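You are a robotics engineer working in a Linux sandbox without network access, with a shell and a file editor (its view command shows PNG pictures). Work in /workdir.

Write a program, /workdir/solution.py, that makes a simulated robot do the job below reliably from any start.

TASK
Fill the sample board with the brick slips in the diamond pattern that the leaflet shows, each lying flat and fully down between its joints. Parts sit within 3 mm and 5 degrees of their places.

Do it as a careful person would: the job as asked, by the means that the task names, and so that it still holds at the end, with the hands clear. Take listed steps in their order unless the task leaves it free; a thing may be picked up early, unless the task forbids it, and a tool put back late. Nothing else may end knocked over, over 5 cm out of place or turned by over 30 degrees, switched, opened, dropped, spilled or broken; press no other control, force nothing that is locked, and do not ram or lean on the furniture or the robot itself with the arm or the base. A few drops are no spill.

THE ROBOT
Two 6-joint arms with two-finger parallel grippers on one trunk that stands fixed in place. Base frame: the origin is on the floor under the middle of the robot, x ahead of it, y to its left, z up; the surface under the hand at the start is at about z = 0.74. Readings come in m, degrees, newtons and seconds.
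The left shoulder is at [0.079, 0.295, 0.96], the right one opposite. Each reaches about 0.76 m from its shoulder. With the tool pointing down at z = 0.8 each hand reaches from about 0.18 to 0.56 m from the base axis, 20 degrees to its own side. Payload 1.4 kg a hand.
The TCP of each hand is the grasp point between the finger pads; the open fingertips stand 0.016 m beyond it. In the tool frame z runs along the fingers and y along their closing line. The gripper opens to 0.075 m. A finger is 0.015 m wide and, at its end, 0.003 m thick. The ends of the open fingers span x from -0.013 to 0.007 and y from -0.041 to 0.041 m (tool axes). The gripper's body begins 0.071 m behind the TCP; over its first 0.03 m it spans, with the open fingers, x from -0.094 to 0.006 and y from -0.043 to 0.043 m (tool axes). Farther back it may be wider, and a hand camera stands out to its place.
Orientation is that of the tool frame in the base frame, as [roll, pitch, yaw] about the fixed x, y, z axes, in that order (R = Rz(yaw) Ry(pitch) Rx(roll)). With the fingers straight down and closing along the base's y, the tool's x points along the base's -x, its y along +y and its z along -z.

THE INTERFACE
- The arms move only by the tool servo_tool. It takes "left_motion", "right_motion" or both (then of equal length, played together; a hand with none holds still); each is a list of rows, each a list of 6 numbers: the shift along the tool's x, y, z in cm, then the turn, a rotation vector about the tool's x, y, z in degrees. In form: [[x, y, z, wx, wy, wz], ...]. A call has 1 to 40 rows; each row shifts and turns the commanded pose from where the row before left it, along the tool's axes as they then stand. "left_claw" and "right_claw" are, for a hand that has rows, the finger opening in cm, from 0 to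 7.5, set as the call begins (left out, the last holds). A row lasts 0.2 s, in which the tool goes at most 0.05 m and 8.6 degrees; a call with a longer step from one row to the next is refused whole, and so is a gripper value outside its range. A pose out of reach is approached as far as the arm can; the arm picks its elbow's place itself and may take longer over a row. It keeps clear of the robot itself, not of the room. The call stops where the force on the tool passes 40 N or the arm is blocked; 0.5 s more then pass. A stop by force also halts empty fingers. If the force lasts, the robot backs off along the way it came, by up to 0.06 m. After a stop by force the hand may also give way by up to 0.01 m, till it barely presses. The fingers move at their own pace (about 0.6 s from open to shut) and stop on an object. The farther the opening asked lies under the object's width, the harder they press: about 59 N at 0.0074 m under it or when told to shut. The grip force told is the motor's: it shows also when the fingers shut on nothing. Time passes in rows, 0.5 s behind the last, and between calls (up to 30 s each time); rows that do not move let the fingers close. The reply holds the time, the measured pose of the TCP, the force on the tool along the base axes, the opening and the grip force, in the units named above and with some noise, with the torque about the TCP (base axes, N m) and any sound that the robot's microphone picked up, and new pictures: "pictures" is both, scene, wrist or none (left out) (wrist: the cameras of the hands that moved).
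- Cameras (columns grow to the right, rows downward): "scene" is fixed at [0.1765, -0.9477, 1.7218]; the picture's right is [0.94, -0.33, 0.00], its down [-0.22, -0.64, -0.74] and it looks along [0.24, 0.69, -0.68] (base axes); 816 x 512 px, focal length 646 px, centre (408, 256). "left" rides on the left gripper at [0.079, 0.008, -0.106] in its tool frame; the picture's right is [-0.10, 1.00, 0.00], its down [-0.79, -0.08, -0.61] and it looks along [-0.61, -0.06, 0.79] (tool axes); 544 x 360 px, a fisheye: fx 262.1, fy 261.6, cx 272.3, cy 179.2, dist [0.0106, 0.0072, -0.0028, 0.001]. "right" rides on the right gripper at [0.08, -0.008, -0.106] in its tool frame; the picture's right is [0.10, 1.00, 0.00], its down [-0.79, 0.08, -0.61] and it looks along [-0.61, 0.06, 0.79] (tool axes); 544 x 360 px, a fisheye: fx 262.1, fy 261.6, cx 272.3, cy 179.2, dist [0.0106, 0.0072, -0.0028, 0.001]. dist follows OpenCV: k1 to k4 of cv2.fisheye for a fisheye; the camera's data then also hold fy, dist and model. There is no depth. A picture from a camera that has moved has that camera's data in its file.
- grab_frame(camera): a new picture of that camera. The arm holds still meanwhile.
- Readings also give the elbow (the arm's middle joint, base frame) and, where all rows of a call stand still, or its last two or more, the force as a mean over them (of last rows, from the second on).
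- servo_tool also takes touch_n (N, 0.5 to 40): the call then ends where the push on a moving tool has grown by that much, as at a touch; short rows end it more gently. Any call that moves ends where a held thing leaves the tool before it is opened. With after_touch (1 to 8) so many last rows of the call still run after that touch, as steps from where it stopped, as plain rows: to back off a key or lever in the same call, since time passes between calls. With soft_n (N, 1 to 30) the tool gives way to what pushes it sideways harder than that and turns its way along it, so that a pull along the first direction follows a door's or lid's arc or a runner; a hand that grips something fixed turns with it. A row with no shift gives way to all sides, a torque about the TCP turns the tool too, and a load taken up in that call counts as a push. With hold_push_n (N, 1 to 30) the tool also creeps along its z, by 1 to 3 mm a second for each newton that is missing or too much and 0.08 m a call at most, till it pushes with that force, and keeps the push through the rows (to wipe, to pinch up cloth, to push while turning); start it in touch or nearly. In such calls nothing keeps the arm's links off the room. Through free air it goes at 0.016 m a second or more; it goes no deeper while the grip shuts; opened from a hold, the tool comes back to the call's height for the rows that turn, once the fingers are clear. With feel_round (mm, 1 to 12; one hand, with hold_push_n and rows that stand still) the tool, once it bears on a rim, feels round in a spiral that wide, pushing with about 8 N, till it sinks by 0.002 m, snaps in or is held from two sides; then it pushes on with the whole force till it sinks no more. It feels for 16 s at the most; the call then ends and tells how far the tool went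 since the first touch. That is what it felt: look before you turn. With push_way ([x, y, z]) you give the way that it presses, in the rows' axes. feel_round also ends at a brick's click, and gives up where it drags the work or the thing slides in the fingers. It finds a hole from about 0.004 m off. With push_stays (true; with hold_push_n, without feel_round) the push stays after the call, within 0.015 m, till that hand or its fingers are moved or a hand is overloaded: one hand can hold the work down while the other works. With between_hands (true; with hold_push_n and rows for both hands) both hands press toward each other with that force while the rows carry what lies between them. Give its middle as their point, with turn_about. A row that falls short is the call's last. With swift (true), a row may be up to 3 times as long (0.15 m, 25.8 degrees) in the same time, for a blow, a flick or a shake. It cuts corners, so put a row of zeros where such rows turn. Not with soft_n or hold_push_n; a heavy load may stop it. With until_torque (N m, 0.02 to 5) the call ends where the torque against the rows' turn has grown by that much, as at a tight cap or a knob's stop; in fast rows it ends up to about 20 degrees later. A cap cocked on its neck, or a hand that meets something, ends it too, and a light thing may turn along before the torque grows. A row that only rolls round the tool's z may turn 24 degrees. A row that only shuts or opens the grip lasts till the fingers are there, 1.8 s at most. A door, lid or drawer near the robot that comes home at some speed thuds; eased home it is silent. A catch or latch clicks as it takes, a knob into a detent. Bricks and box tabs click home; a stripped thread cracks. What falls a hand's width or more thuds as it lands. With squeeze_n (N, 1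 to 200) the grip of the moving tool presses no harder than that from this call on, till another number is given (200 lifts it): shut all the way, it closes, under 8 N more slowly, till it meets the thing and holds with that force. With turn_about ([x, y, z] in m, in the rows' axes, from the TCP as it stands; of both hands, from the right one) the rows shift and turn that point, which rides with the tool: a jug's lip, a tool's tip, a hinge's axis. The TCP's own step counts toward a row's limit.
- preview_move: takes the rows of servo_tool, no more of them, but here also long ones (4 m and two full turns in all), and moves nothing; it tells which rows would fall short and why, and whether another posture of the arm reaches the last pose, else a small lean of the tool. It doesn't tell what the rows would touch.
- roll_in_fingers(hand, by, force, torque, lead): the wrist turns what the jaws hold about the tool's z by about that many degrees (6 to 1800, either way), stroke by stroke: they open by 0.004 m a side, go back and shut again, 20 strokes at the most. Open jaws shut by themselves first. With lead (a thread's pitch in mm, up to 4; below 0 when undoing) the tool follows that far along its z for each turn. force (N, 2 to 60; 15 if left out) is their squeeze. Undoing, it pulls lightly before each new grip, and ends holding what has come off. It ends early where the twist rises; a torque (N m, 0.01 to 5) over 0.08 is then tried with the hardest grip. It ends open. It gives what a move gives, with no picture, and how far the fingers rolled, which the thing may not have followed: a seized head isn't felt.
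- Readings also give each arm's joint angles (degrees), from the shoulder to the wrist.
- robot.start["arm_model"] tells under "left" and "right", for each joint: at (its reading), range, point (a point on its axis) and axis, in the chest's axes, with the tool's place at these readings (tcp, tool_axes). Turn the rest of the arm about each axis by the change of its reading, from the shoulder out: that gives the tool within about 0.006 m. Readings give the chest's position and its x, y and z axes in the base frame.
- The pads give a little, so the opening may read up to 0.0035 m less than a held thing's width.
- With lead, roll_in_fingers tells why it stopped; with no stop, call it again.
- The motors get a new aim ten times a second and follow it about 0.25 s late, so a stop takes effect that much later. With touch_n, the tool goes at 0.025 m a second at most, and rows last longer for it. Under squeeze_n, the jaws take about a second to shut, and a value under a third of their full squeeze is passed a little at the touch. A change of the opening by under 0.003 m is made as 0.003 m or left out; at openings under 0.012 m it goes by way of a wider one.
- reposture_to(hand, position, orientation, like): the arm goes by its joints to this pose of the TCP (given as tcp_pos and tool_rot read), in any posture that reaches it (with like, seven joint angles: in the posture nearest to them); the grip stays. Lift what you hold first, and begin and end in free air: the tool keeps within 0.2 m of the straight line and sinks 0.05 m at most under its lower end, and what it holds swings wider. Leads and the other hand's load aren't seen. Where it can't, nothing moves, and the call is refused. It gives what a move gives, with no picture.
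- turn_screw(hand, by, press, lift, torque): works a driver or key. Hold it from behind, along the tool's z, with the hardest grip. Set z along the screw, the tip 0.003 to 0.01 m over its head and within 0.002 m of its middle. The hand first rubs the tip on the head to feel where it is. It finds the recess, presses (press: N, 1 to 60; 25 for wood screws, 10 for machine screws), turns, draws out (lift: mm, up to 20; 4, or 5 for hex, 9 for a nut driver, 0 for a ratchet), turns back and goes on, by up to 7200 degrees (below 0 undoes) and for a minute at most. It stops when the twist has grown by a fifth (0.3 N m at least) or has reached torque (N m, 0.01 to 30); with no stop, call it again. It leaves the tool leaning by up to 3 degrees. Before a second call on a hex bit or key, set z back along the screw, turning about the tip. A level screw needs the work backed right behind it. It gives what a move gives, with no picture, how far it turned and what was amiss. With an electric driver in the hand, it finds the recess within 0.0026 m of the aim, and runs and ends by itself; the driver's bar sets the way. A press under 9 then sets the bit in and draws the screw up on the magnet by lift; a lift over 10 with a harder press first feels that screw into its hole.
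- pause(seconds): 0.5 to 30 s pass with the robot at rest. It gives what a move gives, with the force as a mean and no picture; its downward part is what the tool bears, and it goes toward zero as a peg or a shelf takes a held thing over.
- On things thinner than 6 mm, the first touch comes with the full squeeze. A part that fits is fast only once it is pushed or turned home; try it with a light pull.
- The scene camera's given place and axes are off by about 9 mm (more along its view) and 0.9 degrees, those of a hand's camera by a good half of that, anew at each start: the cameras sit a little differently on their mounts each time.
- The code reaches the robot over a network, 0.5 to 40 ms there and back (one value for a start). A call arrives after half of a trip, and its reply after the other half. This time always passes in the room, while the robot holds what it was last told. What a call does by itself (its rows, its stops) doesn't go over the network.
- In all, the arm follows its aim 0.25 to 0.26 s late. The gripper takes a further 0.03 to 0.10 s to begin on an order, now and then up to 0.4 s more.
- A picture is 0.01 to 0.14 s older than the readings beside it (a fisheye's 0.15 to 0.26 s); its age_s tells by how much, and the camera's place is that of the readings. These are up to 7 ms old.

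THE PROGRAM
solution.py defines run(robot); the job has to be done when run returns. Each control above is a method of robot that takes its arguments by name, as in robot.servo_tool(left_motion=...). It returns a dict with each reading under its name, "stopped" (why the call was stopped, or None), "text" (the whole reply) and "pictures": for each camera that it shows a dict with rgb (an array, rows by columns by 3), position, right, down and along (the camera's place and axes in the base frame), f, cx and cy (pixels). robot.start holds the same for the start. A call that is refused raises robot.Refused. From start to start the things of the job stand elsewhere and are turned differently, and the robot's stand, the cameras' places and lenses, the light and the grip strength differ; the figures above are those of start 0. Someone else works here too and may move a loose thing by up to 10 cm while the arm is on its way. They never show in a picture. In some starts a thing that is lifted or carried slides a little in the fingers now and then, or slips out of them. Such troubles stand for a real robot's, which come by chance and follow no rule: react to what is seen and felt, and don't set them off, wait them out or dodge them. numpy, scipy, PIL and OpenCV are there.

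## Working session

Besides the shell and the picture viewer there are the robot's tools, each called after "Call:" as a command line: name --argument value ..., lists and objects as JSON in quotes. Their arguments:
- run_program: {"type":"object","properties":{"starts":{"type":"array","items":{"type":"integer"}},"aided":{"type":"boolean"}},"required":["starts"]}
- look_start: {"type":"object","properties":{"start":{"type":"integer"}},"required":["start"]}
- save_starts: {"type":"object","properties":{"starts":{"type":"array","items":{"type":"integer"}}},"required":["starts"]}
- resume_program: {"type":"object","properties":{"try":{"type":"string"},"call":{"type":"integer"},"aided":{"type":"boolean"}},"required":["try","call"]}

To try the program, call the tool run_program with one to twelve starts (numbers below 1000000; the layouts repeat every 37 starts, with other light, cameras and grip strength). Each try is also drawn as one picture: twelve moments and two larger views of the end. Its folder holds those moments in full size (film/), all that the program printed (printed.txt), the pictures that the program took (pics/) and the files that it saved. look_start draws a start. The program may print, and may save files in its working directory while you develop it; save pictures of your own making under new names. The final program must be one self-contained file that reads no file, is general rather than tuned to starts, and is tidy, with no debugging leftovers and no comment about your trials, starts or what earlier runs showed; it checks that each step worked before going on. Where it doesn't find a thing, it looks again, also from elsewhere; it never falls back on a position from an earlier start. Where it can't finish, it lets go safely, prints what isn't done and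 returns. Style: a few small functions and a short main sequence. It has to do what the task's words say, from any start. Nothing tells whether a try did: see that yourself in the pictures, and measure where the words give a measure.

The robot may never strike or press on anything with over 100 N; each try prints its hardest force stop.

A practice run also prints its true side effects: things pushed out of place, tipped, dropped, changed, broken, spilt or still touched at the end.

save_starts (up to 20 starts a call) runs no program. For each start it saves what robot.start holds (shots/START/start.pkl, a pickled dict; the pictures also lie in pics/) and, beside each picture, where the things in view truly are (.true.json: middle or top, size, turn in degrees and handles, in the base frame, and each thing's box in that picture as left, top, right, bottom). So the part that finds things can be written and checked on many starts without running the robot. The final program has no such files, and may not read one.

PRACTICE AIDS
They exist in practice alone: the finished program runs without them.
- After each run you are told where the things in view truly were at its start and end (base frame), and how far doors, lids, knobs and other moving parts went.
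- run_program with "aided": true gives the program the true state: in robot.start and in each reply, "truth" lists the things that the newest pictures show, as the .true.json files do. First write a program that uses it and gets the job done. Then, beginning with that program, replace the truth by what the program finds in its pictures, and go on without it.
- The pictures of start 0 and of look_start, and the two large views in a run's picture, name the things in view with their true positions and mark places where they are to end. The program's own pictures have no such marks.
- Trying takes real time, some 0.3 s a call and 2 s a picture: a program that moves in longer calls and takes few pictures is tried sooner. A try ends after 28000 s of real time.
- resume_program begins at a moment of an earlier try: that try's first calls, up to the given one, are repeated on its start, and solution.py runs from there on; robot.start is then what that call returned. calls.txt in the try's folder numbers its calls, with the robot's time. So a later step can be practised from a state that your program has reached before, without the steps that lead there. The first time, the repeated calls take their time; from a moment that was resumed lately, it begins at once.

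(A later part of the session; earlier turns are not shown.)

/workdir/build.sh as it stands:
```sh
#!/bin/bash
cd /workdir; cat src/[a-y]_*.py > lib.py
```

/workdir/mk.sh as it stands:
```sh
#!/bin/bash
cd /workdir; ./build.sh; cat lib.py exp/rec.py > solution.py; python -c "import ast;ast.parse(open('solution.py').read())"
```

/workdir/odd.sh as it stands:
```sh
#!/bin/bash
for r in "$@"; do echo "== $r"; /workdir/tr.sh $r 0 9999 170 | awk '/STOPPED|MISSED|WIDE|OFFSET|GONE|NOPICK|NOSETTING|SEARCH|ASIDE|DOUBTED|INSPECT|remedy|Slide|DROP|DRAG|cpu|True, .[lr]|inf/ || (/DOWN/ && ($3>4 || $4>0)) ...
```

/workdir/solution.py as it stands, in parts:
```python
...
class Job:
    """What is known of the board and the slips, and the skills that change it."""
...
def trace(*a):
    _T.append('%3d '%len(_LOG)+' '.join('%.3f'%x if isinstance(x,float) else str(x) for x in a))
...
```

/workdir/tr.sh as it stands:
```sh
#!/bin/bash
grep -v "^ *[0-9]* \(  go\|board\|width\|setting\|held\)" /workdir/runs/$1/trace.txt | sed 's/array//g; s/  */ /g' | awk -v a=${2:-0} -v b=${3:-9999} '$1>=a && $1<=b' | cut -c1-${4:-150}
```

```bash
cd /workdir && ./mk.sh && cat >> solution.py <<'E'
_fill=Job.fill;_lh=lies_home;_sd=Job.set_down;_BL=[None];_DONE=set()
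def lies_home(view,camera,pocket,slips):
    return pocket is not _BL[0] and _lh(view,camera,pocket,slips)
def _s(self,*a):
    ok=_sd(self,*a)
    if not ok:_BL[0]=None
    return ok
Job.set_down=_s
def _f(self,pocket):
    _fill(self,pocket)
    if pocket.kind in('grey','half') and pocket.kind not in _DONE:
        _DONE.add(pocket.kind);trace('FORGET');pocket.filled=False;_BL[0]=pocket;_fill(self,pocket);_BL[0]=None
Job.fill=_f
E
```

```text
(no output)
```

Call:
run_program --starts '[35,65]' --aided true

```text
start 35: the program ran to its end; ended at 1062 s after 542 calls; force stops 0; side effects: none; picture: runs/049_start35/film.png
truly, at the start (base frame, m): red brick slip middle [0.505, -0.322, 0.75], turned -84.0 degrees; yellow brick slip middle [0.345, 0.377, 0.75], turned -100.0 degrees; red brick slip middle [0.238, -0.471, 0.75], turned -92.0 degrees; red half slip middle [0.506, -0.465, 0.75], turned -89.0 degrees; grey brick slip middle [0.333, 0.239, 0.75], turned -97.0 degrees; grey brick slip middle [0.331, -0.308, 0.75], turned -84.0 degrees; red half slip middle [0.519, 0.342, 0.75], turned -87.0 degrees; grey brick slip middle [0.335, -0.439, 0.75], turned -81.0 degrees; grey brick slip middle [0.416, -0.312, 0.75], turned -85.0 degrees; red half slip middle [0.428, -0.424, 0.75], turned -54.0 degrees; grey brick slip middle [0.565, 0.217, 0.75], turned -106.0 degrees; grey brick slip middle [0.257, -0.321, 0.75], turned -93.0 degrees; red half slip middle [0.43, 0.321, 0.75], turned -112.0 degrees; red brick slip middle [0.444, 0.211, 0.75], turned -106.0 degrees; yellow brick slip middle [0.249, 0.223, 0.75], turned -77.0 degrees; red brick slip middle [0.262, 0.389, 0.75], turned -85.0 degrees
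truly, at the end (base frame, m): red brick slip middle [0.496, -0.16, 0.762], turned -90.0 degrees; yellow brick slip middle [0.255, -0.051, 0.762], turned 90.0 degrees; red brick slip middle [0.255, -0.16, 0.762], turned 90.0 degrees; red half slip middle [0.436, -0.187, 0.762], turned -90.0 degrees; grey brick slip middle [0.435, 0.004, 0.762], turned -90.0 degrees; grey brick slip middle [0.375, 0.06, 0.762], turned 90.0 degrees; red half slip middle [0.435, 0.087, 0.762], turned -90.0 degrees; grey brick slip middle [0.376, -0.16, 0.762], turned -90.0 degrees; grey brick slip middle [0.435, -0.105, 0.762], turned 90.0 degrees; red half slip middle [0.315, -0.188, 0.762], turned -90.0 degrees; grey brick slip middle [0.315, 0.004, 0.762], turned 90.0 degrees; grey brick slip middle [0.314, -0.104, 0.762], turned 90.0 degrees; red half slip middle [0.315, 0.087, 0.762], turned 90.0 degrees; red brick slip middle [0.495, 0.059, 0.762], turned -90.0 degrees; yellow brick slip middle [0.495, -0.05, 0.762], turned -90.0 degrees; red brick slip middle [0.255, 0.06, 0.762], turned -90.0 degrees

start 65: the program ran to its end; ended at 3011 s after 1548 calls; force stops 1, the hardest at 40 N; side effects: none; picture: runs/049_start65/film.png
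truly, at the start (base frame, m): red brick slip middle [0.5, -0.213, 0.75], turned -88.0 degrees; yellow brick slip middle [0.347, 0.453, 0.75], turned -87.0 degrees; red brick slip middle [0.22, -0.379, 0.75], turned -104.0 degrees; red half slip middle [0.586, -0.303, 0.75], turned -124.0 degrees; grey brick slip middle [0.328, 0.322, 0.75], turned -96.0 degrees; grey brick slip middle [0.329, -0.209, 0.75], turned -98.0 degrees; red half slip middle [0.533, 0.445, 0.75], turned -100.0 degrees; grey brick slip middle [0.338, -0.36, 0.75], turned -100.0 degrees; grey brick slip middle [0.43, -0.203, 0.75], turned -88.0 degrees; red half slip middle [0.448, -0.319, 0.75], turned -153.0 degrees; grey brick slip middle [0.505, 0.309, 0.75], turned -74.0 degrees; grey brick slip middle [0.242, -0.237, 0.75], turned -88.0 degrees; red half slip middle [0.438, 0.432, 0.75], turned -83.0 degrees; red brick slip middle [0.41, 0.335, 0.75], turned 94.0 degrees; yellow brick slip middle [0.217, 0.312, 0.75], turned -80.0 degrees; red brick slip middle [0.224, 0.486, 0.75], turned -70.0 degrees
truly, at the end (base frame, m): red brick slip middle [0.496, -0.06, 0.762], turned 90.0 degrees; yellow brick slip middle [0.495, 0.05, 0.762], turned -90.0 degrees; red brick slip middle [0.256, 0.16, 0.762], turned 90.0 degrees; red half slip middle [0.316, -0.087, 0.762], turned 91.0 degrees; grey brick slip middle [0.376, 0.159, 0.762], turned -90.0 degrees; grey brick slip middle [0.315, 0.104, 0.762], turned -90.0 degrees; red half slip middle [0.436, 0.187, 0.762], turned 91.0 degrees; grey brick slip middle [0.315, -0.005, 0.762], turned 90.0 degrees; grey brick slip middle [0.436, -0.005, 0.762], turned 90.0 degrees; red half slip middle [0.437, -0.088, 0.762], turned -90.0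 degrees; grey brick slip middle [0.436, 0.105, 0.762], turned -91.0 degrees; grey brick slip middle [0.376, -0.06, 0.762], turned 90.0 degrees; red half slip middle [0.316, 0.188, 0.762], turned -90.0 degrees; red brick slip middle [0.495, 0.159, 0.762], turned 90.0 degrees; yellow brick slip middle [0.255, 0.049, 0.762], turned -90.0 degrees; red brick slip middle [0.256, -0.06, 0.762], turned 90.0 degrees
```

```bash
cd /workdir && cp final_v2.py solution.py; ./odd.sh 049_start35 049_start65; for r in 049_start35 049_start65; do n=$(grep -m1 FORGET runs/$r/trace.txt | awk '{print $1}'); ./tr.sh $r $n $((n+70)) 130; done
```

```text
== 049_start35
 61 NOPICK
158 DOWN 16.541 0 [-0. 0.2 0. ]
170 DOWN 16.235 0 [-0. 0.4 0. ]
182 DOWN 15.935 0 [ 0.1 0.5 0. ]
255 DOWN 16.986 0 [-0.1 -0.1 0. ]
269 MISSED [11.3 -7.3 32.6 -1.5 -4.2 -0.1]
281 DOWN 16.656 0 [-0. -0.9 0. ]
336 ASIDE
529 INSPECT
543 cpu 121.188
== 049_start65
 40 STOPPED stopped in row 12 (left hand): the held thing left the tool; the commanded pose is now the measured one []
 40 NOSETTING False
104 STOPPED stopped in row 8 (left hand): the held thing left the tool; the commanded pose is now the measured one []
105 GONE
181 DOWN 15.396 0 [ 0. 0.6 0. ]
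193 DOWN 14.963 0 [ 0. 0.7 0. ]
205 DOWN 14.913 0 [ 0. 0.8 0. ]
259 WIDE 0.563 222 [-0.6 7.9 -1.8 0.8 0.8 0.6]
268 WIDE 0.591 235 [-0.7 7.8 -0.4 0.8 0.6 0.6]
280 DOWN 9.494 0 [ 0. -0.8 0. ]
292 DOWN 8.903 0 [ 0. -0.9 0. ]
304 DOWN 9.324 0 [ 0. -0.9 0. ]
305 STOPPED None ["right hand out of reach, approached as far as the arm can: row 1 (row 1: the arm can't take that pose from this posture; short by 0.0 m and 3.0 degrees
311 CHOSE remedy 0.000 [ 47.2 -137. 17.7 1.7 4.6 -91.7] True [ 26.8 0. 0. ]
350 MISSED [-8.8 -7.9 38.3 -2.2 2.9 -0.1]
364 MISSED [-10.2 -7.8 38.8 -1.8 2.9 0. ]
378 MISSED [-11.6 -6.5 38.4 -1.9 3.1 -0.2]
388 ASIDE
390 CHOSE remedy 3.682 [ 56.9 -140. -0.3 -52.6 -25.5 162.9] True [-55.6 -22.6 0. ]
418 DOWN 9.834 0 [ 0.3 -0.5 0. ]
430 DOWN 9.650 0 [ 0.3 -0.7 0. ]
442 DOWN 9.411 0 [ 0.4 -0.8 0. ]
447 CHOSE remedy 0.000 [ 60.7 -137.6 20.6 1.1 -2.4 89.3] True [ -0. -13.5 -0. ]
455 CHOSE remedy 0.000 [ 59.9 -144.6 20.9 3.2 -5.1 89.9] True [ 0. 21. 0.]
475 DOWN 15.210 0 [-0.1 -0.6 0. ]
487 DOWN 15.201 0 [-0.2 -0.8 0. ]
499 DOWN 14.605 0 [-0.2 -0.8 0. ]
506 CHOSE remedy 0.000 [ 61. -143. 19.7 0.3 -1.5 89.9] True [ 0. 18.7 0. ]
508 CHOSE remedy 0.000 [ 61.1 -143.3 19.7 1.3 -0.8 90. ] True [ 0. 19. 0.]
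514 STOPPED stopped in row 9 (right hand): the held thing left the tool; the commanded pose is now the measured one []
515 GONE
520 CHOSE remedy 0.000 [ 59.4 -145.8 19. 1.3 -1.6 89.7] True [ 0. 21.7 0. ]
540 DOWN 11.560 0 [ 0. -0.3 0. ]
552 DOWN 11.399 0 [ 0.1 -0.5 0. ]
564 DOWN 11.680 0 [-0. -0.6 0. ]
565 STOPPED stopped in row 1 (right hand): the force on the tool passed its limit at 40 N (the readings are from after the stop); the commanded pose is now the measured o
569 STOPPED stopped in row 7 (right hand): the held thing left the tool; the commanded pose is now the measured one []
570 CHOSE remedy 1.715 [ 22.1 -135.5 11.1 31. -32.6 -88.1] True [-54.5 2.5 0. ]
573 CHOSE remedy 1.783 [ 16. -134.8 13.3 -34. -32. 83.6] True [-54.4 2.6 0. ]
583 MISSED [ 2.1 -1.8 49.8 -23.8 -0.1 0.2]
583 NOSETTING True
592 ASIDE
605 MISSED [ 0. -4.6 47.8 -23.9 -0.4 0.1]
605 NOSETTING True
614 ASIDE
636 DOWN 13.570 0 [-0.2 0.3 0. ]
642 MISSED [ -0.4 -5.6 30.7 -33.3 0.4 -0.7]
642 NOSETTING True
698 MISSED [ 2.9 -9.1 29.5 -0.8 -1. -0.3]
712 MISSED [ 4. -18.6 11.6 -3.8 -0.7 -0.2]
726 MISSED [ 5.2 -16.9 14.4 -3.2 -1.3 -0.2]
756 MISSED [ 0.7 -9.8 27.9 -1. -0.7 -0.1]
770 MISSED [ 5.7 -18.3 13.6 -3.5 -1.4 -0.2]
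784 MISSED [ 4.4 -16.5 15.8 -3.2 -1.1 -0.3]
814 MISSED [ 1.9 -11.4 26.8 -1.5 -0.9 -0.1]
828 MISSED [ 2.7 -8.3 29.4 -0.7 -1. -0.2]
842 MISSED [ 2.9 -8.8 29. -1. -1.1 -0.2]
872 MISSED [ 1.5 -8.9 29.3 -0.8 -1.1 -0.1]
886 MISSED [ 2.3 -7.9 29.7 -0.7 -1. -0.1]
900 MISSED [ 0.6 -8.4 28.9 -0.3 -0.6 -0.1]
930 MISSED [ 2.4 -9.9 28.9 -1. -1. -0.2]
944 MISSED [ 1.7 -7.1 30.2 -0.3 -0.9 -0.2]
958 MISSED [ 2.5 -8.8 29.3 -0.7 -0.8 -0.2]
988 MISSED [ 1.2 -8.7 29.3 -0.7 -0.7 -0.2]
1002 MISSED [ 2. -8. 29.5 -0.5 -0.7 -0.5]
1016 MISSED [ 2.1 -8.1 29.5 -0.6 -1.1 -0.5]
1046 MISSED [ 1.6 -8.1 29.7 -0.5 -0.9 -0.3]
1060 MISSED [ 2.2 -9.3 28.9 -1.2 -1.2 -0.3]
1074 MISSED [ 2.4 -9.8 28.5 -0.8 -1. -0.2]
1105 MISSED [ 1. -9.9 28.2 -0.8 -0.3 -0.2]
1119 MISSED [ 1.2 -8.2 29.3 -0.4 -0.5 -0.4]
1133 MISSED [ 1.6 -9.9 28.1 -0.8 -0.8 -0.2]
1163 MISSED [ 1.4 -9.4 28.6 -0.6 -0.6 -0.2]
1177 MISSED [ 2.7 -8.2 29.3 -0.7 -1. -0.3]
1191 MISSED [ 2.4 -8.6 29.5 -1. -1.2 -0.3]
1221 MISSED [ 1. -9.2 29.5 -0.6 -0.9 -0.4]
1235 MISSED [ 2.1 -9.7 28.9 -1. -0.9 -0.2]
1249 MISSED [ 2.5 -8.9 29. -0.5 -0.9 -0.2]
1265 STOPPED stopped in row 8 (left hand): the held thing left the tool; the commanded pose is now the measured one []
1266 GONE
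1346 ASIDE
1435 CHOSE red 4 3.900 ('Slide', False, 'right', ([-156.1, -429.9, -14.4, -0.1, 0.7, 75.9]))
1435 ASIDE
1438 CHOSE red 4 3.971 ('Slide', False, 'right', ([-156.5, -431.1, -13.5, 0.1, -0.2, 76. ]))
1445 DRAG [-0.4 -6.5 0.5 1.6 -0.6 -0.6] [63.5 -2.7 -2.2] [ 58. 0. 0.] [-5.5, 1.1, 9.3]
1457 STOPPED stopped in row 7 (right hand): the held thing left the tool; the commanded pose is now the measured one []
1458 GONE
1485 DOWN 6.096 0 [ 0. -0.4 0. ]
1497 INSPECT
1533 INSPECT
1549 cpu 403.812
137 CHECK grey 1 -0.055 4 0.773 True 2.461 -0.384
137 FORGET
137 CHOSE grey 1 0.083 ('Carry', False, 'right', ([ -41.4, -389.8, -13.3, -0.3, 0.4, 98.9]))
139 scan 12 [('half', 53, -379, -12, 0, 0, 126), ('grey', -40, -394, -12, 0, 0, 99), ('red', -138, -425, -11, 0, 1, 88), ('half', 
139 CHOSE grey 1 -0.720 ('Carry', False, 'right', ([ -39.9, -394. , -12. , -0.5, 0.4, 98.7]))
157 off [ 0.2 0. 17.1 0.3 -0.3 0.1]
158 DOWN 16.541 0 [-0. 0.2 0. ]
169 off [ 0.2 0.6 16.9 0.3 -0. -0.1]
170 DOWN 16.235 0 [-0. 0.4 0. ]
181 off [-0.9 1.7 17. 0.5 0. 0. ]
182 DOWN 15.935 0 [ 0.1 0.5 0. ]
187 scan 12 [('half', 55, -378, -12, 0, 0, 127), ('red', -135, -425, -11, 0, 1, 88), ('grey', -41, -393, -12, 0, 0, 98), ('half', 
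189 CHECK grey 1 -0.055 4 0.864 False 0.331 -0.138
189 scan 13 [('grey', 3, -5, 3, 0, 3, 91)]
189 CHOSE grey 1 0.087 ('Carry', False, 'left', ([-43.5, 288.7, -14.8, -0.1, 0.4, 83. ]))
192 scan 13 [('grey', -44, 290, -15, 0, 0, 83), ('grey', 183, 271, -12, 0, 0, 74)]
192 CHOSE grey 1 -0.711 ('Carry', False, 'left', ([-44.5, 289.9, -14.9, 0. , 0. , 83.1]))
207 off [-0.2 0.3 13. -0. 0. -0. ]
159 CHECK grey 1 -0.055 4 0.924 False 0.301 0.238
159 FORGET
159 CHOSE grey 1 -0.078 ('Carry', False, 'left', ([130.8, 262.3, -12.7, -0.5, -0.2, 106.6]))
162 scan 12 [('grey', 131, 260, -12, 0, 0, 106), ('grey', -47, 272, -14, 0, 0, 84)]
162 CHOSE grey 1 -0.879 ('Carry', False, 'left', ([131.4, 260.3, -12. , -0.2, 0.3, 106.1]))
180 off [-0.7 0.4 18.2 -0.1 0.2 -0.1]
181 DOWN 15.396 0 [ 0. 0.6 0. ]
192 off [-1. -1.4 18.2 -0.2 0.2 0. ]
193 DOWN 14.963 0 [ 0. 0.7 0. ]
204 off [ 0. -0.3 18. -0.2 0.2 0.1]
205 DOWN 14.913 0 [ 0. 0.8 0. ]
210 scan 12 [('grey', 128, 261, -12, 0, 0, 106), ('grey', -47, 272, -14, 0, 0, 84)]
212 CHECK grey 1 -0.055 4 0.900 False 0.817 0.234
212 scan 12 []
212 CHOSE grey 1 -0.256 ('Carry', False, 'left', ([128.2, 261.1, -11.8, -0.3, 0.3, 106.2]))
214 scan 12 [('grey', 128, 261, -12, 0, 0, 106), ('grey', -48, 273, -13, 0, 0, 84)]
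214 CHOSE grey 1 -1.056 ('Carry', False, 'left', ([128. , 261.5, -11.6, -0.3, 0.3, 106.2]))
```

```bash
cd /workdir && ls && cmp solution.py final_v2.py; wc -l src/*.py final_v2.py; cat final.sh; cat src/h_job.py
```

```text
an1.py
an10.py
an11.py
an12.py
an13.py
an14.py
an15.py
an16.py
an17.py
an18.py
an19.py
an2.py
an20.py
an21.py
an22.py
an23.py
an24.py
an25.py
an26.py
an27.py
an28.py
an29.py
an3.py
an30.py
an31.py
an32.py
an33.py
an34.py
an35.py
an36.py
an37.py
an38.py
an39.py
an4.py
an40.py
an41.py
an42.py
an43.py
an44.py
an45.py
an46.py
an47.py
an48.py
an49.py
an5.py
an50.py
an51.py
an52.py
an53.py
an54.py
an6.py
an7.py
an8.py
an9.py
bf.py
boards.pkl
build.sh
cal.pkl
chk.py
dbg.py
ed.py
ev.py
ev2.py
ev3.py
ev4.py
ev5.py
ev6.py
exp
final.sh
final_v1.py
final_v2.py
finger.pkl
fit0.pkl
home.pkl
home2.pkl
kin.py
lay.py
lib.py
lint.py
mk.sh
mkd.sh
mko.sh
mkr.py
odd.sh
pics
pp.py
reach.py
runs
shots
show.py
sim.py
sim2.py
solution.py
src
src_old
src_v1
src_v2
src_v3
src_v4
src_v5
src_v6
src_v7
start0
t.py
t10.pkl
t10.py
t11.py
t12.pkl
t12.py
t13.py
t14.pkl
t14.py
t15.pkl
t15.py
t2.py
t3.py
t4.py
t5.py
t6.pkl
t6.py
t7.py
t8.pkl
t8.py
t9.py
tk.py
tr.sh
v
    78 src/a_geom.py
   157 src/b_view.py
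   138 src/c_models.py
    83 src/d_chain.py
   245 src/e_finding.py
   261 src/f_arm.py
   238 src/g_plan.py
   323 src/h_job.py
  1493 final_v2.py
  3016 total
#!/bin/bash
cd /workdir; ./build.sh; grep -v '^ *trace(' lib.py > solution.py; python lint.py solution.py


# ---------------------------------------------------------------- the job

PARK, PARK_YAW = (0.24, 0.55, 0.95), 150
STROKE = 0.065                              # a slip is slid no farther than this before it is looked at again


class Job:
    """What is known of the board and the slips, and the skills that change it."""

    def __init__(self, robot):
        self.arms = [Arm(robot, side) for side in ("left", "right")]
        self.pockets = sorted(leaflet_pockets(), key=lambda pocket: (pocket.course, abs(pocket.middle[1])))
        # The loose slips, those in the last picture, and those that don't show from where the hand starts for them.
        self.loose, self.fresh, self.hidden = [], [], []
        self.working = None

    def slips(self):
        return self.loose + seated(self.pockets)

    def unfilled(self):
        return [pocket for pocket in self.pockets if not pocket.filled]

    def arms_by_turn(self):
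        return sorted(self.arms, key=lambda arm: arm is not self.working)

    def headroom(self):
        """The height at which things pass safely over all slips."""
        return max([0.01] + [slip_corners(slip)[:, 2].max() for slip in self.loose]) + 0.018

    def use(self, arm):
        """Take the other arm out of this one's way."""
        other, self.working = self.working, arm
        if other not in (None, arm):
            park = invert(other.board()) @ downward(np.multiply(PARK, (1, other.sign, 1)), other.sign * PARK_YAW)
            other.travel([park], self.headroom() + 0.02)
            self.fresh = []

    def visit(self, arm, hand, opening=0.075):
        """Bring an empty hand to a pose."""
        self.use(arm)
        if arm.hand()[2, 3] < 0.03:
            arm.rise()
        return arm.travel([hand], self.headroom() + 0.01, claw=opening)

    def track(self, arm, view):
        """Correct the arm's errors by the board in its picture, if that is seen well; gives the camera's pose."""
        for more_doubt, least_support, least_found in ((0, 0.62, 50), (doubt_of(10, 2), 0.72, 100)):
            fit = fit_board(view, invert(arm.camera()), arm.board_doubt() + more_doubt, self.pockets, self.loose)
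            trace("board" if least_found == 50 else "WIDE", support(fit), len(fit.found), m6(arm.camera() @ fit.pose))
            if support(fit) > least_support and fit.found.sum() > least_found:
                arm.learn(fit)
                break
            if len(fit.found) < 100:
                break
        return arm.camera()

    def find_board(self, arm):
        """Find the board, and learn the arm's errors by seeing it from several sides."""
        for place in ((-0.02, 0.04, 0.16), (0.06, 0.0, 0.19), (-0.08, 0.1, 0.19)):
            self.visit(arm, downward(np.multiply(place, (1, arm.sign, 1)), arm.sign * 90))
            fingers_seen, view = arm.fit_fingers(), arm.view()
            fits = [fit_board(view, guess, doubt_of(6, 2.5), self.pockets, [])
                    for guess in board_guesses(view, arm.camera(), self.pockets)]
            fit = max(fits, key=lambda fit: fit.found.sum())
            trace("first", fingers_seen, support(fit), len(fit.found))
            if fingers_seen and support(fit) > 0.75 and fit.found.sum() > 150:
                arm.learn(fit)
                arm.balance = white_balance(view, arm.camera(), self.pockets)
                break
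        else:
            return False
        for place, yaw in (((-0.04, 0.03, 0.1), 180), ((0, 0.16, 0.1), 100)):
            self.visit(arm, downward(np.multiply(place, (1, arm.sign, 1)), arm.sign * yaw))
            self.track(arm, arm.view())
        return True

    def survey(self):
        """With each arm, find the board and then the slips on its side; tells whether both found the board."""
        for arm in self.arms:
            arm.reposture([PARK[0], arm.sign * PARK[1], PARK[2]], [180, 0, arm.sign * PARK_YAW])
        for arm in self.arms[::-1]:
            if not self.find_board(arm):
                return False
            for x in (-0.1, 0.02, 0.14):
                self.gaze(arm, (x, arm.sign * 0.39, TABLE), 0.33, strays=False)
        return True

    def scan(self, arm, strays=False):
        """Bring the list of loose slips up to date by a new picture."""
        view = arm.view()
        camera, colours = self.track(arm, view), colour_maps(view)
        for pocket in self.unfilled():
            home, placed = Slip(pocket.kind, pocket.seat), seated(self.pockets)
            if colour_share(view, colours, camera, home) > -0.4 and lies_home(view, camera, pocket, placed):
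                pocket.filled = True
                self.loose = [slip for slip in self.loose if not overlap(slip, home)]
        self.fresh = find_slips(view, camera, seated(self.pockets), self.loose, strays or any(map(raised, self.loose)))
        self.loose = self.fresh + [slip for slip in self.loose if not any(overlap(slip, new) for new in self.fresh)
                                   and colour_share(view, colours, camera, slip) > -0.2]
        trace("scan", len(self.loose), [(s.kind, *m6(s.pose).round().astype(int).tolist()) for s in self.fresh])

    def gaze(self, arm, point, distance=0.25, strays=True):
        """Look for slips round a point, if the arm can get a view of it."""
        hand = best_gaze(arm, np.array(point), distance)
        if hand is not None:
            self.visit(arm, hand, 0)
            self.scan(arm, strays)

    def search(self):
        """Look over the whole of the table that the arms reach."""
        trace("SEARCH")
        for arm in self.arms_by_turn():
            for x, y in itertools.product((-0.1, 0.05, 0.2), (0.08, 0.26, 0.44)):
                self.gaze(arm, (x, arm.sign * y, TABLE))

    def choose(self, pocket):
        """The next move toward filling a pocket, or None; strays and far slips are taken first."""
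        arms, slips = self.arms_by_turn(), self.slips()
        choices = [(-2 * slip.pose[0, 3] - 3 * raised(slip) - 0.3 * self.just_seen(slip), slip)
                   for slip in self.loose if slip.kind == pocket.kind]
        cost, move = cheapest([best_remedy(arms, slip, pocket, slips) for _, slip in choices])
        trace("CHOSE remedy", cost, m6(move.slip.pose), move.push, move.way * 1000) if move else None
        if choices and (cost == np.inf or pocket.nudges >= 3):
            cost, move = cheapest([(cost + pocket.nudges, move), best_delivery(arms, choices, pocket, slips)])
            trace("CHOSE", pocket.kind, pocket.course, cost, move and (type(move).__name__, getattr(move, "target", 0) is LABEL, move.arm.side, m6(move.slip.pose)))
        return move if cost < np.inf else None

    def just_seen(self, slip):
        return any(slip is new for new in self.fresh)

    def sighted(self, move):
        """Whether the move's slip has just been seen by its arm and, if possible, from where the move begins."""
        hidden = any(overlap(move.slip, slip) for slip in self.hidden)
        return (move.arm is self.working and self.just_seen(move.slip)
                and (isinstance(move, Slide) or hidden or hovers(move.arm, move.hand)))

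    def sight(self, move):
        """Look at the move's slip from where the move begins or, if it does not show there, from aside."""
        if isinstance(move, Carry):
            if not self.visit(move.arm, shifted(move.hand, EZ * HOVER), move.opening):
                move.arm.failed.append(move.hand)
            self.scan(move.arm)
            if any(overlap(move.slip, slip) for slip in self.fresh):
                return
            self.hidden.append(move.slip)
        trace("ASIDE")
        self.take_off_list(move.slip)
        self.gaze(move.arm, move.slip.pose[:3, 3], 0.22)

    def take_off_list(self, slip):
        self.loose, self.fresh = [other for other in self.loose if other is not slip], []

    def regard(self, arm, held):
        """How the slip lies in the hand by a new picture, or None if it is gone; also tracks the board."""
        view = arm.view()
        if abs(arm.opening - span(held)) > 0.004:
            trace("GONE")
            return None
        fit = fit_held(view.blued(), arm.camera(), arm.hand(), held)
        trace("held", False, support(fit), len(fit.found), m6(invert(held.pose) @ arm.mount @ fit.pose))
        view.cover([apply(fit.pose, corners(SIZE[held.kind]))])
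        self.track(arm, view)
        return Slip(held.kind, arm.mount @ fit.pose) if support(fit) > 0.6 else held

    def approach(self, move, height, opening):
        """Bring the hand to a height over the move's pose; tells whether it has come near."""
        if not hovers(move.arm, move.hand) or abs(move.arm.opening - opening) > 0.02:
            self.visit(move.arm, shifted(move.hand, EZ * HOVER), opening)
        near = hovers(move.arm, move.hand)
        if near:
            move.arm.go(shifted(move.hand, EZ * height), claw=opening, step=0.02)
        return near

    def pick(self, move):
        """Take the slip and lift it; gives how it lies in the hand, or None."""
        arm = move.arm
        if self.approach(move, 0.03, move.opening) and arm.reach_down(move.hand):
            arm.claw(0)
            trace("width", arm.opening, arm.reply[arm.side + "_grip_force"])
            if abs(arm.opening - span(move.held)) < 0.004:
                self.take_off_list(move.slip)
                arm.rise()
                return self.regard(arm, move.held)
            arm.claw(move.opening)
        trace("NOPICK")
        arm.failed.append(move.hand)
        return None

    def bring(self, arm, held, hand):
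        """Carry the held slip to above this pose of the hand, coming in from the side rather than over laid slips."""
        load, start = slip_corners(held), arm.hand()[:3, 3]
        way = [shifted(hand, EZ * (self.headroom() - apply(hand, load)[:, 2].min()))]
        if start[0] > hand[0, 3] and abs(start[1]) > 0.22:
            way.insert(0, shifted(way[0], EY * (np.sign(start[1]) * 0.24 - hand[1, 3])))
        return arm.travel(way, self.headroom(), [load])

    def lower(self, arm, held, hand):
        """Lower the slip till the fingertips reach the joints, a tilted one low edge first; gives its height."""
        rest = shifted(hand, EZ * max(0, -apply(hand, hand_points(span(held)))[:, 2].min()))
        low_side = unit((hand @ held.pose)[:3, 2] * (1, 1, 0))
        arm.go(shifted(rest, 0.004 * (low_side - EZ)), step=0.004, free=False)
        load = slip_corners(held)
        trace("DOWN", (apply(arm.hand(), load) - apply(rest, load))[:, 2].max() * 1000, 0, low_side)
        return (apply(arm.hand(), load) - apply(rest, load))[:, 2].max()

    def set_down(self, arm, held, target):
        """Bring the held slip onto its target, again if it catches on a joint; tells whether it may be let go."""
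        for highest in (0.0055, 0.0055, 0.013):     # at last it may stay on a joint, but not on another slip
            _, hand = best_setting(arm, held, target)
            if hand is None or not self.bring(arm, held, hand):
                trace("NOSETTING", hand is None)
                return False
            goal = hand @ held.pose
            trace("setting", np.degrees(np.arccos(min(1, goal[2, 2]))), m6(held.pose))
            for heights, within in (([0.026, 0.021, 0.018], 0.003), ([0.015, 0.013], 0.0009)):
                held = self.regard(arm, held)
                if held is None:
                    return False
                hand = goal @ invert(held.pose)
                arm.close_in(hand, heights, within)
            trace("off" if arm.miss(shifted(hand, EZ * 0.013)) < 0.005 else "MISSED", m6(invert(goal) @ arm.hand() @ held.pose))
            if arm.miss(shifted(hand, EZ * 0.013)) < 0.005 and self.lower(arm, held, hand) < highest:
                return True
        return False

    def carry(self, move, pocket):
        """Carry a slip to its target; if it can't be laid there, put it back and look what is in the way."""
        arm = move.arm
        held = self.pick(move)
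        done = held is not None and self.set_down(arm, held, move.target)
        hindered = not done and held is not None and arm.opening > 0.01
        if hindered:
            arm.travel([shifted(move.hand, EZ * HOVER)], self.headroom() + 0.02)
            arm.go(shifted(move.hand, EZ * 0.004), free=False)
        arm.claw(span(move.held) + 0.007)
        arm.rise()
        if hindered:
            self.scan(arm)
            self.gaze(arm, move.target[:3, 3], 0.22)
        elif done and move.target is pocket.seat:
            pocket.filled = True
            pocket.filled = pocket in self.confirm(arm, [pocket])

    def slide(self, move, pocket):
        """Push a slip with the shut fingertips, or press on it and drag it."""
        arm, steps = move.arm, ([0.012, 0.002], 0.0015) if move.push else ([0.012], 0.002)
        if self.approach(move, 0.02, 0) and arm.close_in(move.hand, *steps):
            if move.push:
                arm.go(move.hand, shifted(move.hand, move.way), step=0.003, free=False)
            else:
                arm.drag(move.hand, min(np.linalg.norm(move.way) + 0.008, STROKE) * unit(move.way))
        arm.rise()
        arm.failed.append(move.hand)
        pocket.nudges += on_board(move.slip)

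    def confirm(self, arm, pockets):
        """Those of the pockets that a new picture shows to be rightly filled."""
        view = arm.view()
        camera = self.track(arm, view)
        return [pocket for pocket in pockets if lies_home(view, camera, pocket, seated(self.pockets))]

    def count(self, kind):
        return sum(slip.kind == kind for slip in self.slips())

    def make(self, move, pocket):
        """Make a move; unless it filled the pocket, look back along its way till the slip is found again."""
        count = self.count(pocket.kind)
        (self.carry if isinstance(move, Carry) else self.slide)(move, pocket)
        self.take_off_list(move.slip)
        start, end = move.slip.pose[:2, 3], move.arm.hand()[:2, 3]
        for share, distance in ((1, 0.24), (0.65, 0.27), (0.3, 0.25), (0, 0.3)):
            if self.count(pocket.kind) < count:
                self.gaze(move.arm, (*(start + share * (end - start)), 0), distance)

    def fill(self, pocket):
        """Make moves till the pocket is filled, searching once if none can be made."""
        searched = False
        for _ in range(20):
            move = None if pocket.filled else self.choose(pocket)
            if move is None and (searched or pocket.filled):
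                return
            if move is None:
                searched = True
                self.search()
            elif not self.sighted(move):
                self.sight(move)
            else:
                self.make(move, pocket)

    def inspect(self):
        """Look at all filled pockets again; those that pass in no view count as unfilled."""
        trace("INSPECT")
        doubted = [pocket for pocket in self.pockets if pocket.filled]
        for arm in self.arms_by_turn():
            for pocket in [pocket for pocket in doubted if arm.sign * pocket.middle[1] > -0.06]:
                hand = best_gaze(arm, pocket.middle, 0.22) if pocket in doubted else None
                if hand is not None:
                    self.visit(arm, hand, 0)
                    passed = self.confirm(arm, doubted)
                    doubted = [other for other in doubted if other not in passed]
        for pocket in doubted:
            pocket.filled = False
        for pocket in doubted:
            trace("DOUBTED", pocket.kind, pocket.course, pocket.middle[1])
            self.gaze(self.arms[int(pocket.middle[1] < 0)], pocket.middle)


def run(robot):
    job = Job(robot)
    if not job.survey():
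        print("Not done: the sample board was not found.")
        return
    for _ in range(3):
        for pocket in job.unfilled():
            job.fill(pocket)
        job.inspect()
        if not job.unfilled():
            break
    job.use(None)
    for pocket in job.unfilled():
        print(f"Not done: no {pocket.kind} slip lies at y = {pocket.middle[1]:.3f} m in course {pocket.course + 1}.")
```

```bash
cd /workdir && cat src/f_arm.py; diff -r src src_v7
```

```text
# ---------------------------------------------------------------- an arm that learns its errors

BOARD_GUESS = np.array([0.4, 0.0, 0.74 - TABLE])    # where to look first: on the table, within both arms' reach
# What may be off, and what changes from look to look: six joints, the camera's mount, the board's pose.
ERROR_SPREAD = np.r_[np.radians([1, 1.5, 1.5, 4, 4, 4]), [0.003] * 3, [0.6 * DEG] * 3,
                     0.2, 0.2, 0.01, [0.4 * DEG] * 2, 0.3]
JITTER = np.r_[[0.15 * DEG] * 6, [0.0004] * 3, [0.05 * DEG] * 3, np.zeros(6)]
# How far each joint trails its command, and how much farther for each metre that the arm is stretched out.
FRICTION, FRICTION_BY_REACH = np.radians([[0.11, 0.05, 0.24, 0.15, 0.14, 0.13], [0, 1.45, 0, 0, 0, 0]])
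STIFFNESS = np.array([80, 80, 80, 10, 10, 10])      # N m for each radian that a joint gives way
MOST_GIVE = 0.08                            # an arm that trails its command by much more counts as blocked
STILL = [[0.0] * 6]
HOVER = 0.05
# The plate that the robot is built on, which may overhang the table, and the room that the hand leaves round it.
STAND_MIDDLE, STAND_HALF = np.array([0, 0, 0.83]), np.array([0.16, 0.425, 0.04])
LEAST_BERTH, BERTH, WIDE_BERTH = (0.004, 0.012, 0.004), (0.007, 0.02, 0.008), (0.013, 1, 0.014)


class Arm(Chain):
    """An arm in the board's frame."""

    def __init__(self, robot, side):
        super().__init__(robot.start, side)
        self.robot, self.side, self.sign = robot, side, 1 if side == "left" else -1
        self.mount = invert(read_pose(robot.start, side)) @ View(robot.start["pictures"][side]).read_pose
        self.errors, self.lasting, self.doubt = np.zeros(18), np.zeros(18), np.diag(ERROR_SPREAD ** 2)
        self.aim, self.sag, self.slack = self.zero, np.zeros(6), np.zeros(6)
        self.balance, self.in_step = 1.0, True
        self.failed = []                    # poses of the hand from which a move has not worked
        self.note(robot.start)

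    def note(self, reply):
        self.reply, self.opening = reply, reply[self.side + "_grip_width"]
        self.joints = self.refine(np.radians(reply[self.side + "_joint angles"])[JOINTS], read_pose(reply, self.side))

    def board(self, errors=None):
        """The board's pose in the base frame."""
        return shifted(twisted((self.errors if errors is None else errors)[12:]), BOARD_GUESS)

    def camera(self, joints=None, errors=None):
        joints, errors = self.joints if joints is None else joints, self.errors if errors is None else errors
        return invert(self.board(errors)) @ self.tool(joints + errors[:6]) @ self.mount @ twisted(errors[6:12])

    def hand(self, joints=None):
        """The true pose of the TCP."""
        return self.camera(joints) @ invert(self.mount)

    def joints_for(self, hand, near=None):
        """The joint readings at which the TCP truly has this pose; None if there are none."""
        offsets = self.errors[:6]
        tool = self.board() @ hand @ self.mount @ invert(self.mount @ twisted(self.errors[6:12]))
        joints = self.solve(tool, None if near is None else near + offsets)
        return None if joints is None else joints - offsets

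    def expected_board(self, errors):
        """The board's pose in the camera's frame, and how it changes with each error."""
        camera = self.camera(errors=errors)
        slopes = [twist(camera @ invert(self.camera(errors=errors + 1e-6 * e))) / 1e-6 for e in np.eye(18)]
        return invert(camera), np.array(slopes).T

    def board_doubt(self):
        slopes = self.expected_board(self.errors)[1]
        return slopes @ (self.doubt + np.diag(JITTER ** 2)) @ slopes.T

    def learn(self, fit):
        """Take a sight of the board into the errors, as an iterated Kalman filter does."""
        pose, slopes = self.expected_board(self.lasting)
        miss = twist(invert(pose) @ fit.pose)
        surprise = miss @ np.linalg.solve(self.board_doubt() + fit.cov, miss) / 6
        jitter = np.diag(JITTER ** 2) * max(1, surprise)
        doubt = self.doubt + 0.04 * jitter
        total = doubt + jitter
        for _ in range(4):
            pose, slopes = self.expected_board(self.errors)
            weights = slopes.T @ np.linalg.inv(slopes @ total @ slopes.T + fit.cov)
            news = weights @ (twist(invert(pose) @ fit.pose) + slopes @ (self.errors - self.lasting))
            self.errors = self.lasting + total @ news
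        self.lasting = self.lasting + doubt @ news
        doubt = doubt - doubt @ weights @ slopes @ doubt
        self.doubt = (doubt + doubt.T) / 2

    def picture(self):
        return self.robot.grab_frame(camera=self.side)["pictures"][self.side]

    def fit_fingers(self):
        """Find where the camera truly sits by the fingers' outline; tells whether that was seen."""
        view, outline = View(self.picture()), finger_outline(self.opening)
        fit = align(view, invert(self.mount), lambda _: outline, doubt_of(6, 0.4))
        fit = align(view, fit.pose, lambda _: outline, doubt_of(1.5, 0.3))
        if support(fit) > 0.7:
            self.mount = invert(fit.pose)
        return support(fit) > 0.7

    def view(self):
        """A new picture, with the hand's own parts ruled out."""
        view = View(self.picture(), self.balance)
        view.cover([apply(invert(self.mount), solid) for solid in hand_solids(self.opening)])
        return view

    def strain(self, hand, opening, rise=0.04, least_bend=26):
        """How near a pose, and the way up from it, come to the arm's limits: 0 if at ease, inf if beyond them."""
        if np.linalg.norm(apply(self.board(), hand[:3, 3]) - self.points[1]) > 0.76:
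            return np.inf
        raised = self.joints_for(shifted(hand, EZ * rise))
        joints = None if raised is None else self.joints_for(hand, raised)
        if joints is None:
            return np.inf
        room = np.minimum(joints - self.limits[0], self.limits[1] - joints) - 4 * DEG
        room[2] = min(raised[2], joints[2]) - least_bend * DEG
        gap = min((np.abs(apply(self.tool(at), hand_points(opening)) - STAND_MIDDLE) - STAND_HALF - berth).max(1).min()
                  for at, berth in ((joints, BERTH), (raised, LEAST_BERTH)))
        camera_gap = min(self.camera_gap(joints), self.camera_gap(raised)) - 0.069
        ease = np.r_[room / np.radians([8, 8, 20, 8, 8, 8]), gap / 0.006, camera_gap / 0.012]
        failures = sum(alike(hand, failed, 0.015, 10) for failed in self.failed)
        return np.inf if ease.min() < 0 else np.clip(1 - ease, 0, 1).sum() + failures

    def call(self, control, **orders):
        """Make a move; tells whether it ran through."""
        try:
            self.note(control(**orders))
        except self.robot.Refused as refusal:
            print("A move was refused:", refusal)
            return False
        if self.reply["stopped"] or "out of reach" in self.reply["text"]:
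            trace("STOPPED", self.reply["stopped"], [line for line in self.reply["text"].split("\n") if "of reach" in line])
            self.aim, self.in_step = self.joints, False
            return False
        return True

    def servo(self, rows, claw=None):
        """Play rows, in as many calls as they need; tells whether they ran through."""
        for first in range(0, len(rows), 40):
            orders = {self.side + "_motion": rows[first:first + 40]}
            if claw is not None:
                orders[self.side + "_claw"] = 100 * claw
            if not self.call(self.robot.servo_tool, **orders):
                return False
        return True

    def reposture(self, position, orientation, **posture):
        """Go to a pose as it is read, which also makes the commanded pose known."""
        if self.call(self.robot.reposture_to, hand=self.side, position=position, orientation=orientation, **posture):
            self.aim, self.in_step = self.refine(self.joints, pose_at(position, orientation)), True
            self.sag, self.slack = self.aim - self.joints, np.zeros(6)

    def get_in_step(self):
        """After a move that fell short, the commanded pose is only roughly known: command the present one."""
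        for tries in range(4):
            if not self.in_step and tries:      # refused, as it is very near the robot's body: step away from that
                self.servo([[*((EX + EZ) @ self.tool(self.joints)[:3, :3]), 0, 0, 0]] + STILL)
                self.aim = self.joints + self.sag
            if not self.in_step:
                self.reposture(*(self.reply[self.side + key] for key in ("_tcp_pos", "_tool_rot")),
                               like=self.reply[self.side + "_joint angles"])

    def off_stand(self, joints, berth=LEAST_BERTH):
        """These joint angles or, if they take the hand too near the stand, those with which it passes ahead of it."""
        tool, half = self.tool(joints), STAND_HALF + berth
        points = apply(tool, hand_points(self.opening)) - STAND_MIDDLE
        inside = points[(np.abs(points) < half).all(1)]
        return self.refine(joints, shifted(tool, EX * (half[0] - inside[:, 0].min()))) if len(inside) else joints

    def drive(self, path, step=0.01, claw=None, free=True):
        """Move through these joint angles, aiming past each by as much as weight and friction hold the joints back."""
        if any(goal is None for goal in path):
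            return False
        rows, joints = [], self.joints
        for goal in path:
            way = np.clip((goal - joints) / (0.08 * DEG), -1, 1)
            friction = FRICTION + FRICTION_BY_REACH * np.linalg.norm(self.tool(goal)[:2, 3] - self.points[0, :2])
            self.slack = self.slack + np.abs(way) * (np.sign(way) * friction - self.slack)
            lead = self.sag + self.slack
            start, end = self.aim if rows else self.off_stand(joints + lead), self.off_stand(goal + lead)
            rows = (rows or self.rows(self.aim, start, 0.01)) + self.rows(start, end, step)
            self.aim, joints = end, goal
        if not self.servo(rows + STILL * (1 if joints[2] > 55 * DEG else 5), claw):
            return False
        if free:
            sag = self.aim - self.joints - self.slack
            droop = np.linalg.norm(self.jacobian(self.joints)[:3] @ sag)
            self.sag = sag / max(1, droop / 0.025, np.abs(sag).max() / (7 * DEG))
        return True

    def miss(self, hand):
        """How far the ends of a slip between the fingers are from where this pose has them; height counts less."""
        points = np.array([[-0.04, 0, 0.02], [0.04, 0, 0.02]])
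        return np.linalg.norm((apply(self.hand(), points) - apply(hand, points)) * (1, 1, 0.4), axis=1).max()

    def go(self, *hands, **manner):
        """Go a short way through these poses; tells whether nothing stopped the arm."""
        return self.drive([self.joints_for(hand, self.joints) for hand in hands], **manner)

    def drag(self, hand, way):
        """Press down with the fingertips at a pose and go along a way, aiming off by as much as the joints give."""
        path = []
        for share, pull in ((0, 0), (0, 5), (0.5, 5), (1, 5)):
            joints = self.joints_for(shifted(hand, share * way - 0.003 * EZ), self.joints)
            if joints is not None:
                slopes, push = self.jacobian(joints), (pull * unit(way) - 7 * EZ) @ hand[:3, :3]
                give = np.r_[push, np.cross(EZ * TIP, push)] @ slopes / STIFFNESS
                path.append(joints + give / max(1, np.linalg.norm(slopes[:3] @ give) / MOST_GIVE))
        if len(path) > 2 and self.drive(path[:1], step=0.006, free=False):
            # The fingertips creep on what they drag, so the stroke is brisk.
            aims = [self.aim] + [self.off_stand(self.aim + joints - path[0]) for joints in path[1:]]
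            self.aim = aims[-1]
            self.servo([row for a, b in zip(aims, aims[1:]) for row in self.rows(a, b, 0.025, 8 * DEG)] + STILL)
        trace("DRAG", m6(invert(shifted(hand, way)) @ self.hand()), (self.hand()[:3, 3] - hand[:3, 3]) * 1000, way * 1000, self.reply[self.side + "_ft_force"])

    def close_in(self, hand, heights, within):
        """Step down through these heights over a pose, correcting on the way; tells whether the last was met."""
        for i, height in enumerate(heights + heights[-1:] * 3):
            goal = shifted(hand, EZ * height)
            if not self.go(goal):
                return False
            if i + 1 >= len(heights) and self.miss(goal) < within:
                break
        return self.miss(goal) < 3 * within

    def reach_down(self, hand):
        """Take the open fingers down to a pose; tells whether they have got there."""
        return (self.close_in(hand, [0.024, 0.019], 0.002) and self.go(hand, free=False)
                and max(self.miss(hand), abs(self.hand()[2, 3] - hand[2, 3])) < 0.006)

    def cleared(self, joints, points, lowest, wider=0.0, berth=BERTH):
        """These joint angles, changed so that points of the hand stay above a height and clear of the robot."""
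        hand = self.hand(joints)
        up = max(0, lowest - apply(hand, points)[:, 2].min())
        outward = unit((self.tool(joints)[:3, 3] - self.points[0]) * (1, 1, 0))
        wider += 1.5 * max(0, 0.075 - self.camera_gap(joints))
        moved = self.joints_for(shifted(hand, wider * outward + up * EZ), joints)
        moved = self.off_stand(joints if moved is None else moved, berth)
        return np.clip(moved, *(self.limits + [[3 * DEG], [-3 * DEG]]))

    def travel(self, hands, lowest, load=(), **manner):
        """Go a long way through poses, keeping the hand and the points of its load above a height."""
        points, goals = np.vstack([hand_points(self.opening), *load]), [self.joints_for(hand) for hand in hands]
        for higher, wider in ((0, 0), (0, 0.04), (0.06, 0.04)) if goals[-1] is not None else ():
            self.get_in_step()
            path = [self.joints]
            for goal in (goal for goal in goals if goal is not None):
                path += list(np.linspace(path[-1], goal, 2 + int(np.abs(goal - path[-1]).max() / (12 * DEG)))[1:])
            path = [self.cleared(joints, points, lowest + higher, wider, WIDE_BERTH) for joints in path[:-1]]
            if self.drive(path + [self.off_stand(goals[-1], WIDE_BERTH), goals[-1]], step=0.035, **manner):
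                return True
            if self.reply["stopped"]:
                break
        return False

    def rise(self):
        """Lift the hand, at first in the plane of its fingers; at the end of its reach, by the shoulder alone."""
        hand = self.hand()
        back = shifted(hand, 0.018 * unit(EZ - hand[2, 1] * hand[:3, 1]))
        path = [self.joints_for(pose, self.joints) for pose in (back, shifted(back, EZ * (HOVER - 0.018)))]
        if any(joints is None for joints in path):
            path = [self.joints - 5 * DEG * np.eye(6)[1]]
        return self.drive(path[:-1] + [self.cleared(path[-1], hand_points(self.opening), -1)])

    def claw(self, opening):
        return self.servo(STILL * 3, claw=opening)
diff -r src/b_view.py src_v7/b_view.py
42,47d41
<     def blued(self):
<         """A copy with a little more blue, since a grey slip loses its tinge of blue in the shade."""
<         view = copy.copy(self)
<         view.image = self.image + np.float32((0, 0, 4))
<         return view
< 
diff -r src/e_finding.py src_v7/e_finding.py
94a95,97
>     if held.kind == "grey":                 # in the hand's shadow it is too dark to show its tinge of blue
>         view = copy.copy(view)
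>         view.image = view.image + np.float32((0, 0, 2))
201,202d203
<     if support(fit) < 0.5:
<         return False
207c208
<     return sides_seen(slip, fit) == 4 and np.abs(off[:, :2]).max() < 0.003 and off[:, 2].max() < 0.005
---
>     return sides_seen(slip, fit) == 4 and np.abs(off[:, :2]).max() < 0.003 and off[:, 2].max() < 0.006
225c226
<     colours, view, found, slips = colour_maps(view), view.blued(), [], []
---
>     colours, found, slips = colour_maps(view), [], []
diff -r src/h_job.py src_v7/h_job.py
96c96
<             if colour_share(view, colours, camera, home) > -0.4 and lies_home(view, camera, pocket, placed):
---
>             if colour_share(view, colours, camera, home) > 0.6 and lies_home(view, camera, pocket, placed):
161c161
<         fit = fit_held(view.blued(), arm.camera(), arm.hand(), held)
---
>         fit = fit_held(view, arm.camera(), arm.hand(), held)
200c200
<         """Lower the slip till the fingertips reach the joints, a tilted one low edge first; gives its height."""
---
>         """Lower the slip till the fingertips reach the joints, a tilted one low edge first; tells if it sank."""
206c206
<         return (apply(arm.hand(), load) - apply(rest, load))[:, 2].max()
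---
>         return (apply(arm.hand(), load) - apply(rest, load))[:, 2].max() < 0.0055
210c210
<         for highest in (0.0055, 0.0055, 0.013):     # at last it may stay on a joint, but not on another slip
---
>         for attempt in range(3):
224c224
<             if arm.miss(shifted(hand, EZ * 0.013)) < 0.005 and self.lower(arm, held, hand) < highest:
---
>             if arm.miss(shifted(hand, EZ * 0.013)) < 0.005 and (self.lower(arm, held, hand) or attempt == 2):
229d228
<         """Carry a slip to its target; if it can't be laid there, put it back and look what is in the way."""
233,234c232
<         hindered = not done and held is not None and arm.opening > 0.01
<         if hindered:
---
>         if not done and arm.opening > 0.01 and held is not None:
239,242c237
<         if hindered:
<             self.scan(arm)
<             self.gaze(arm, move.target[:3, 3], 0.22)
<         elif done and move.target is pocket.seat:
---
>         if done and move.target is pocket.seat:
```

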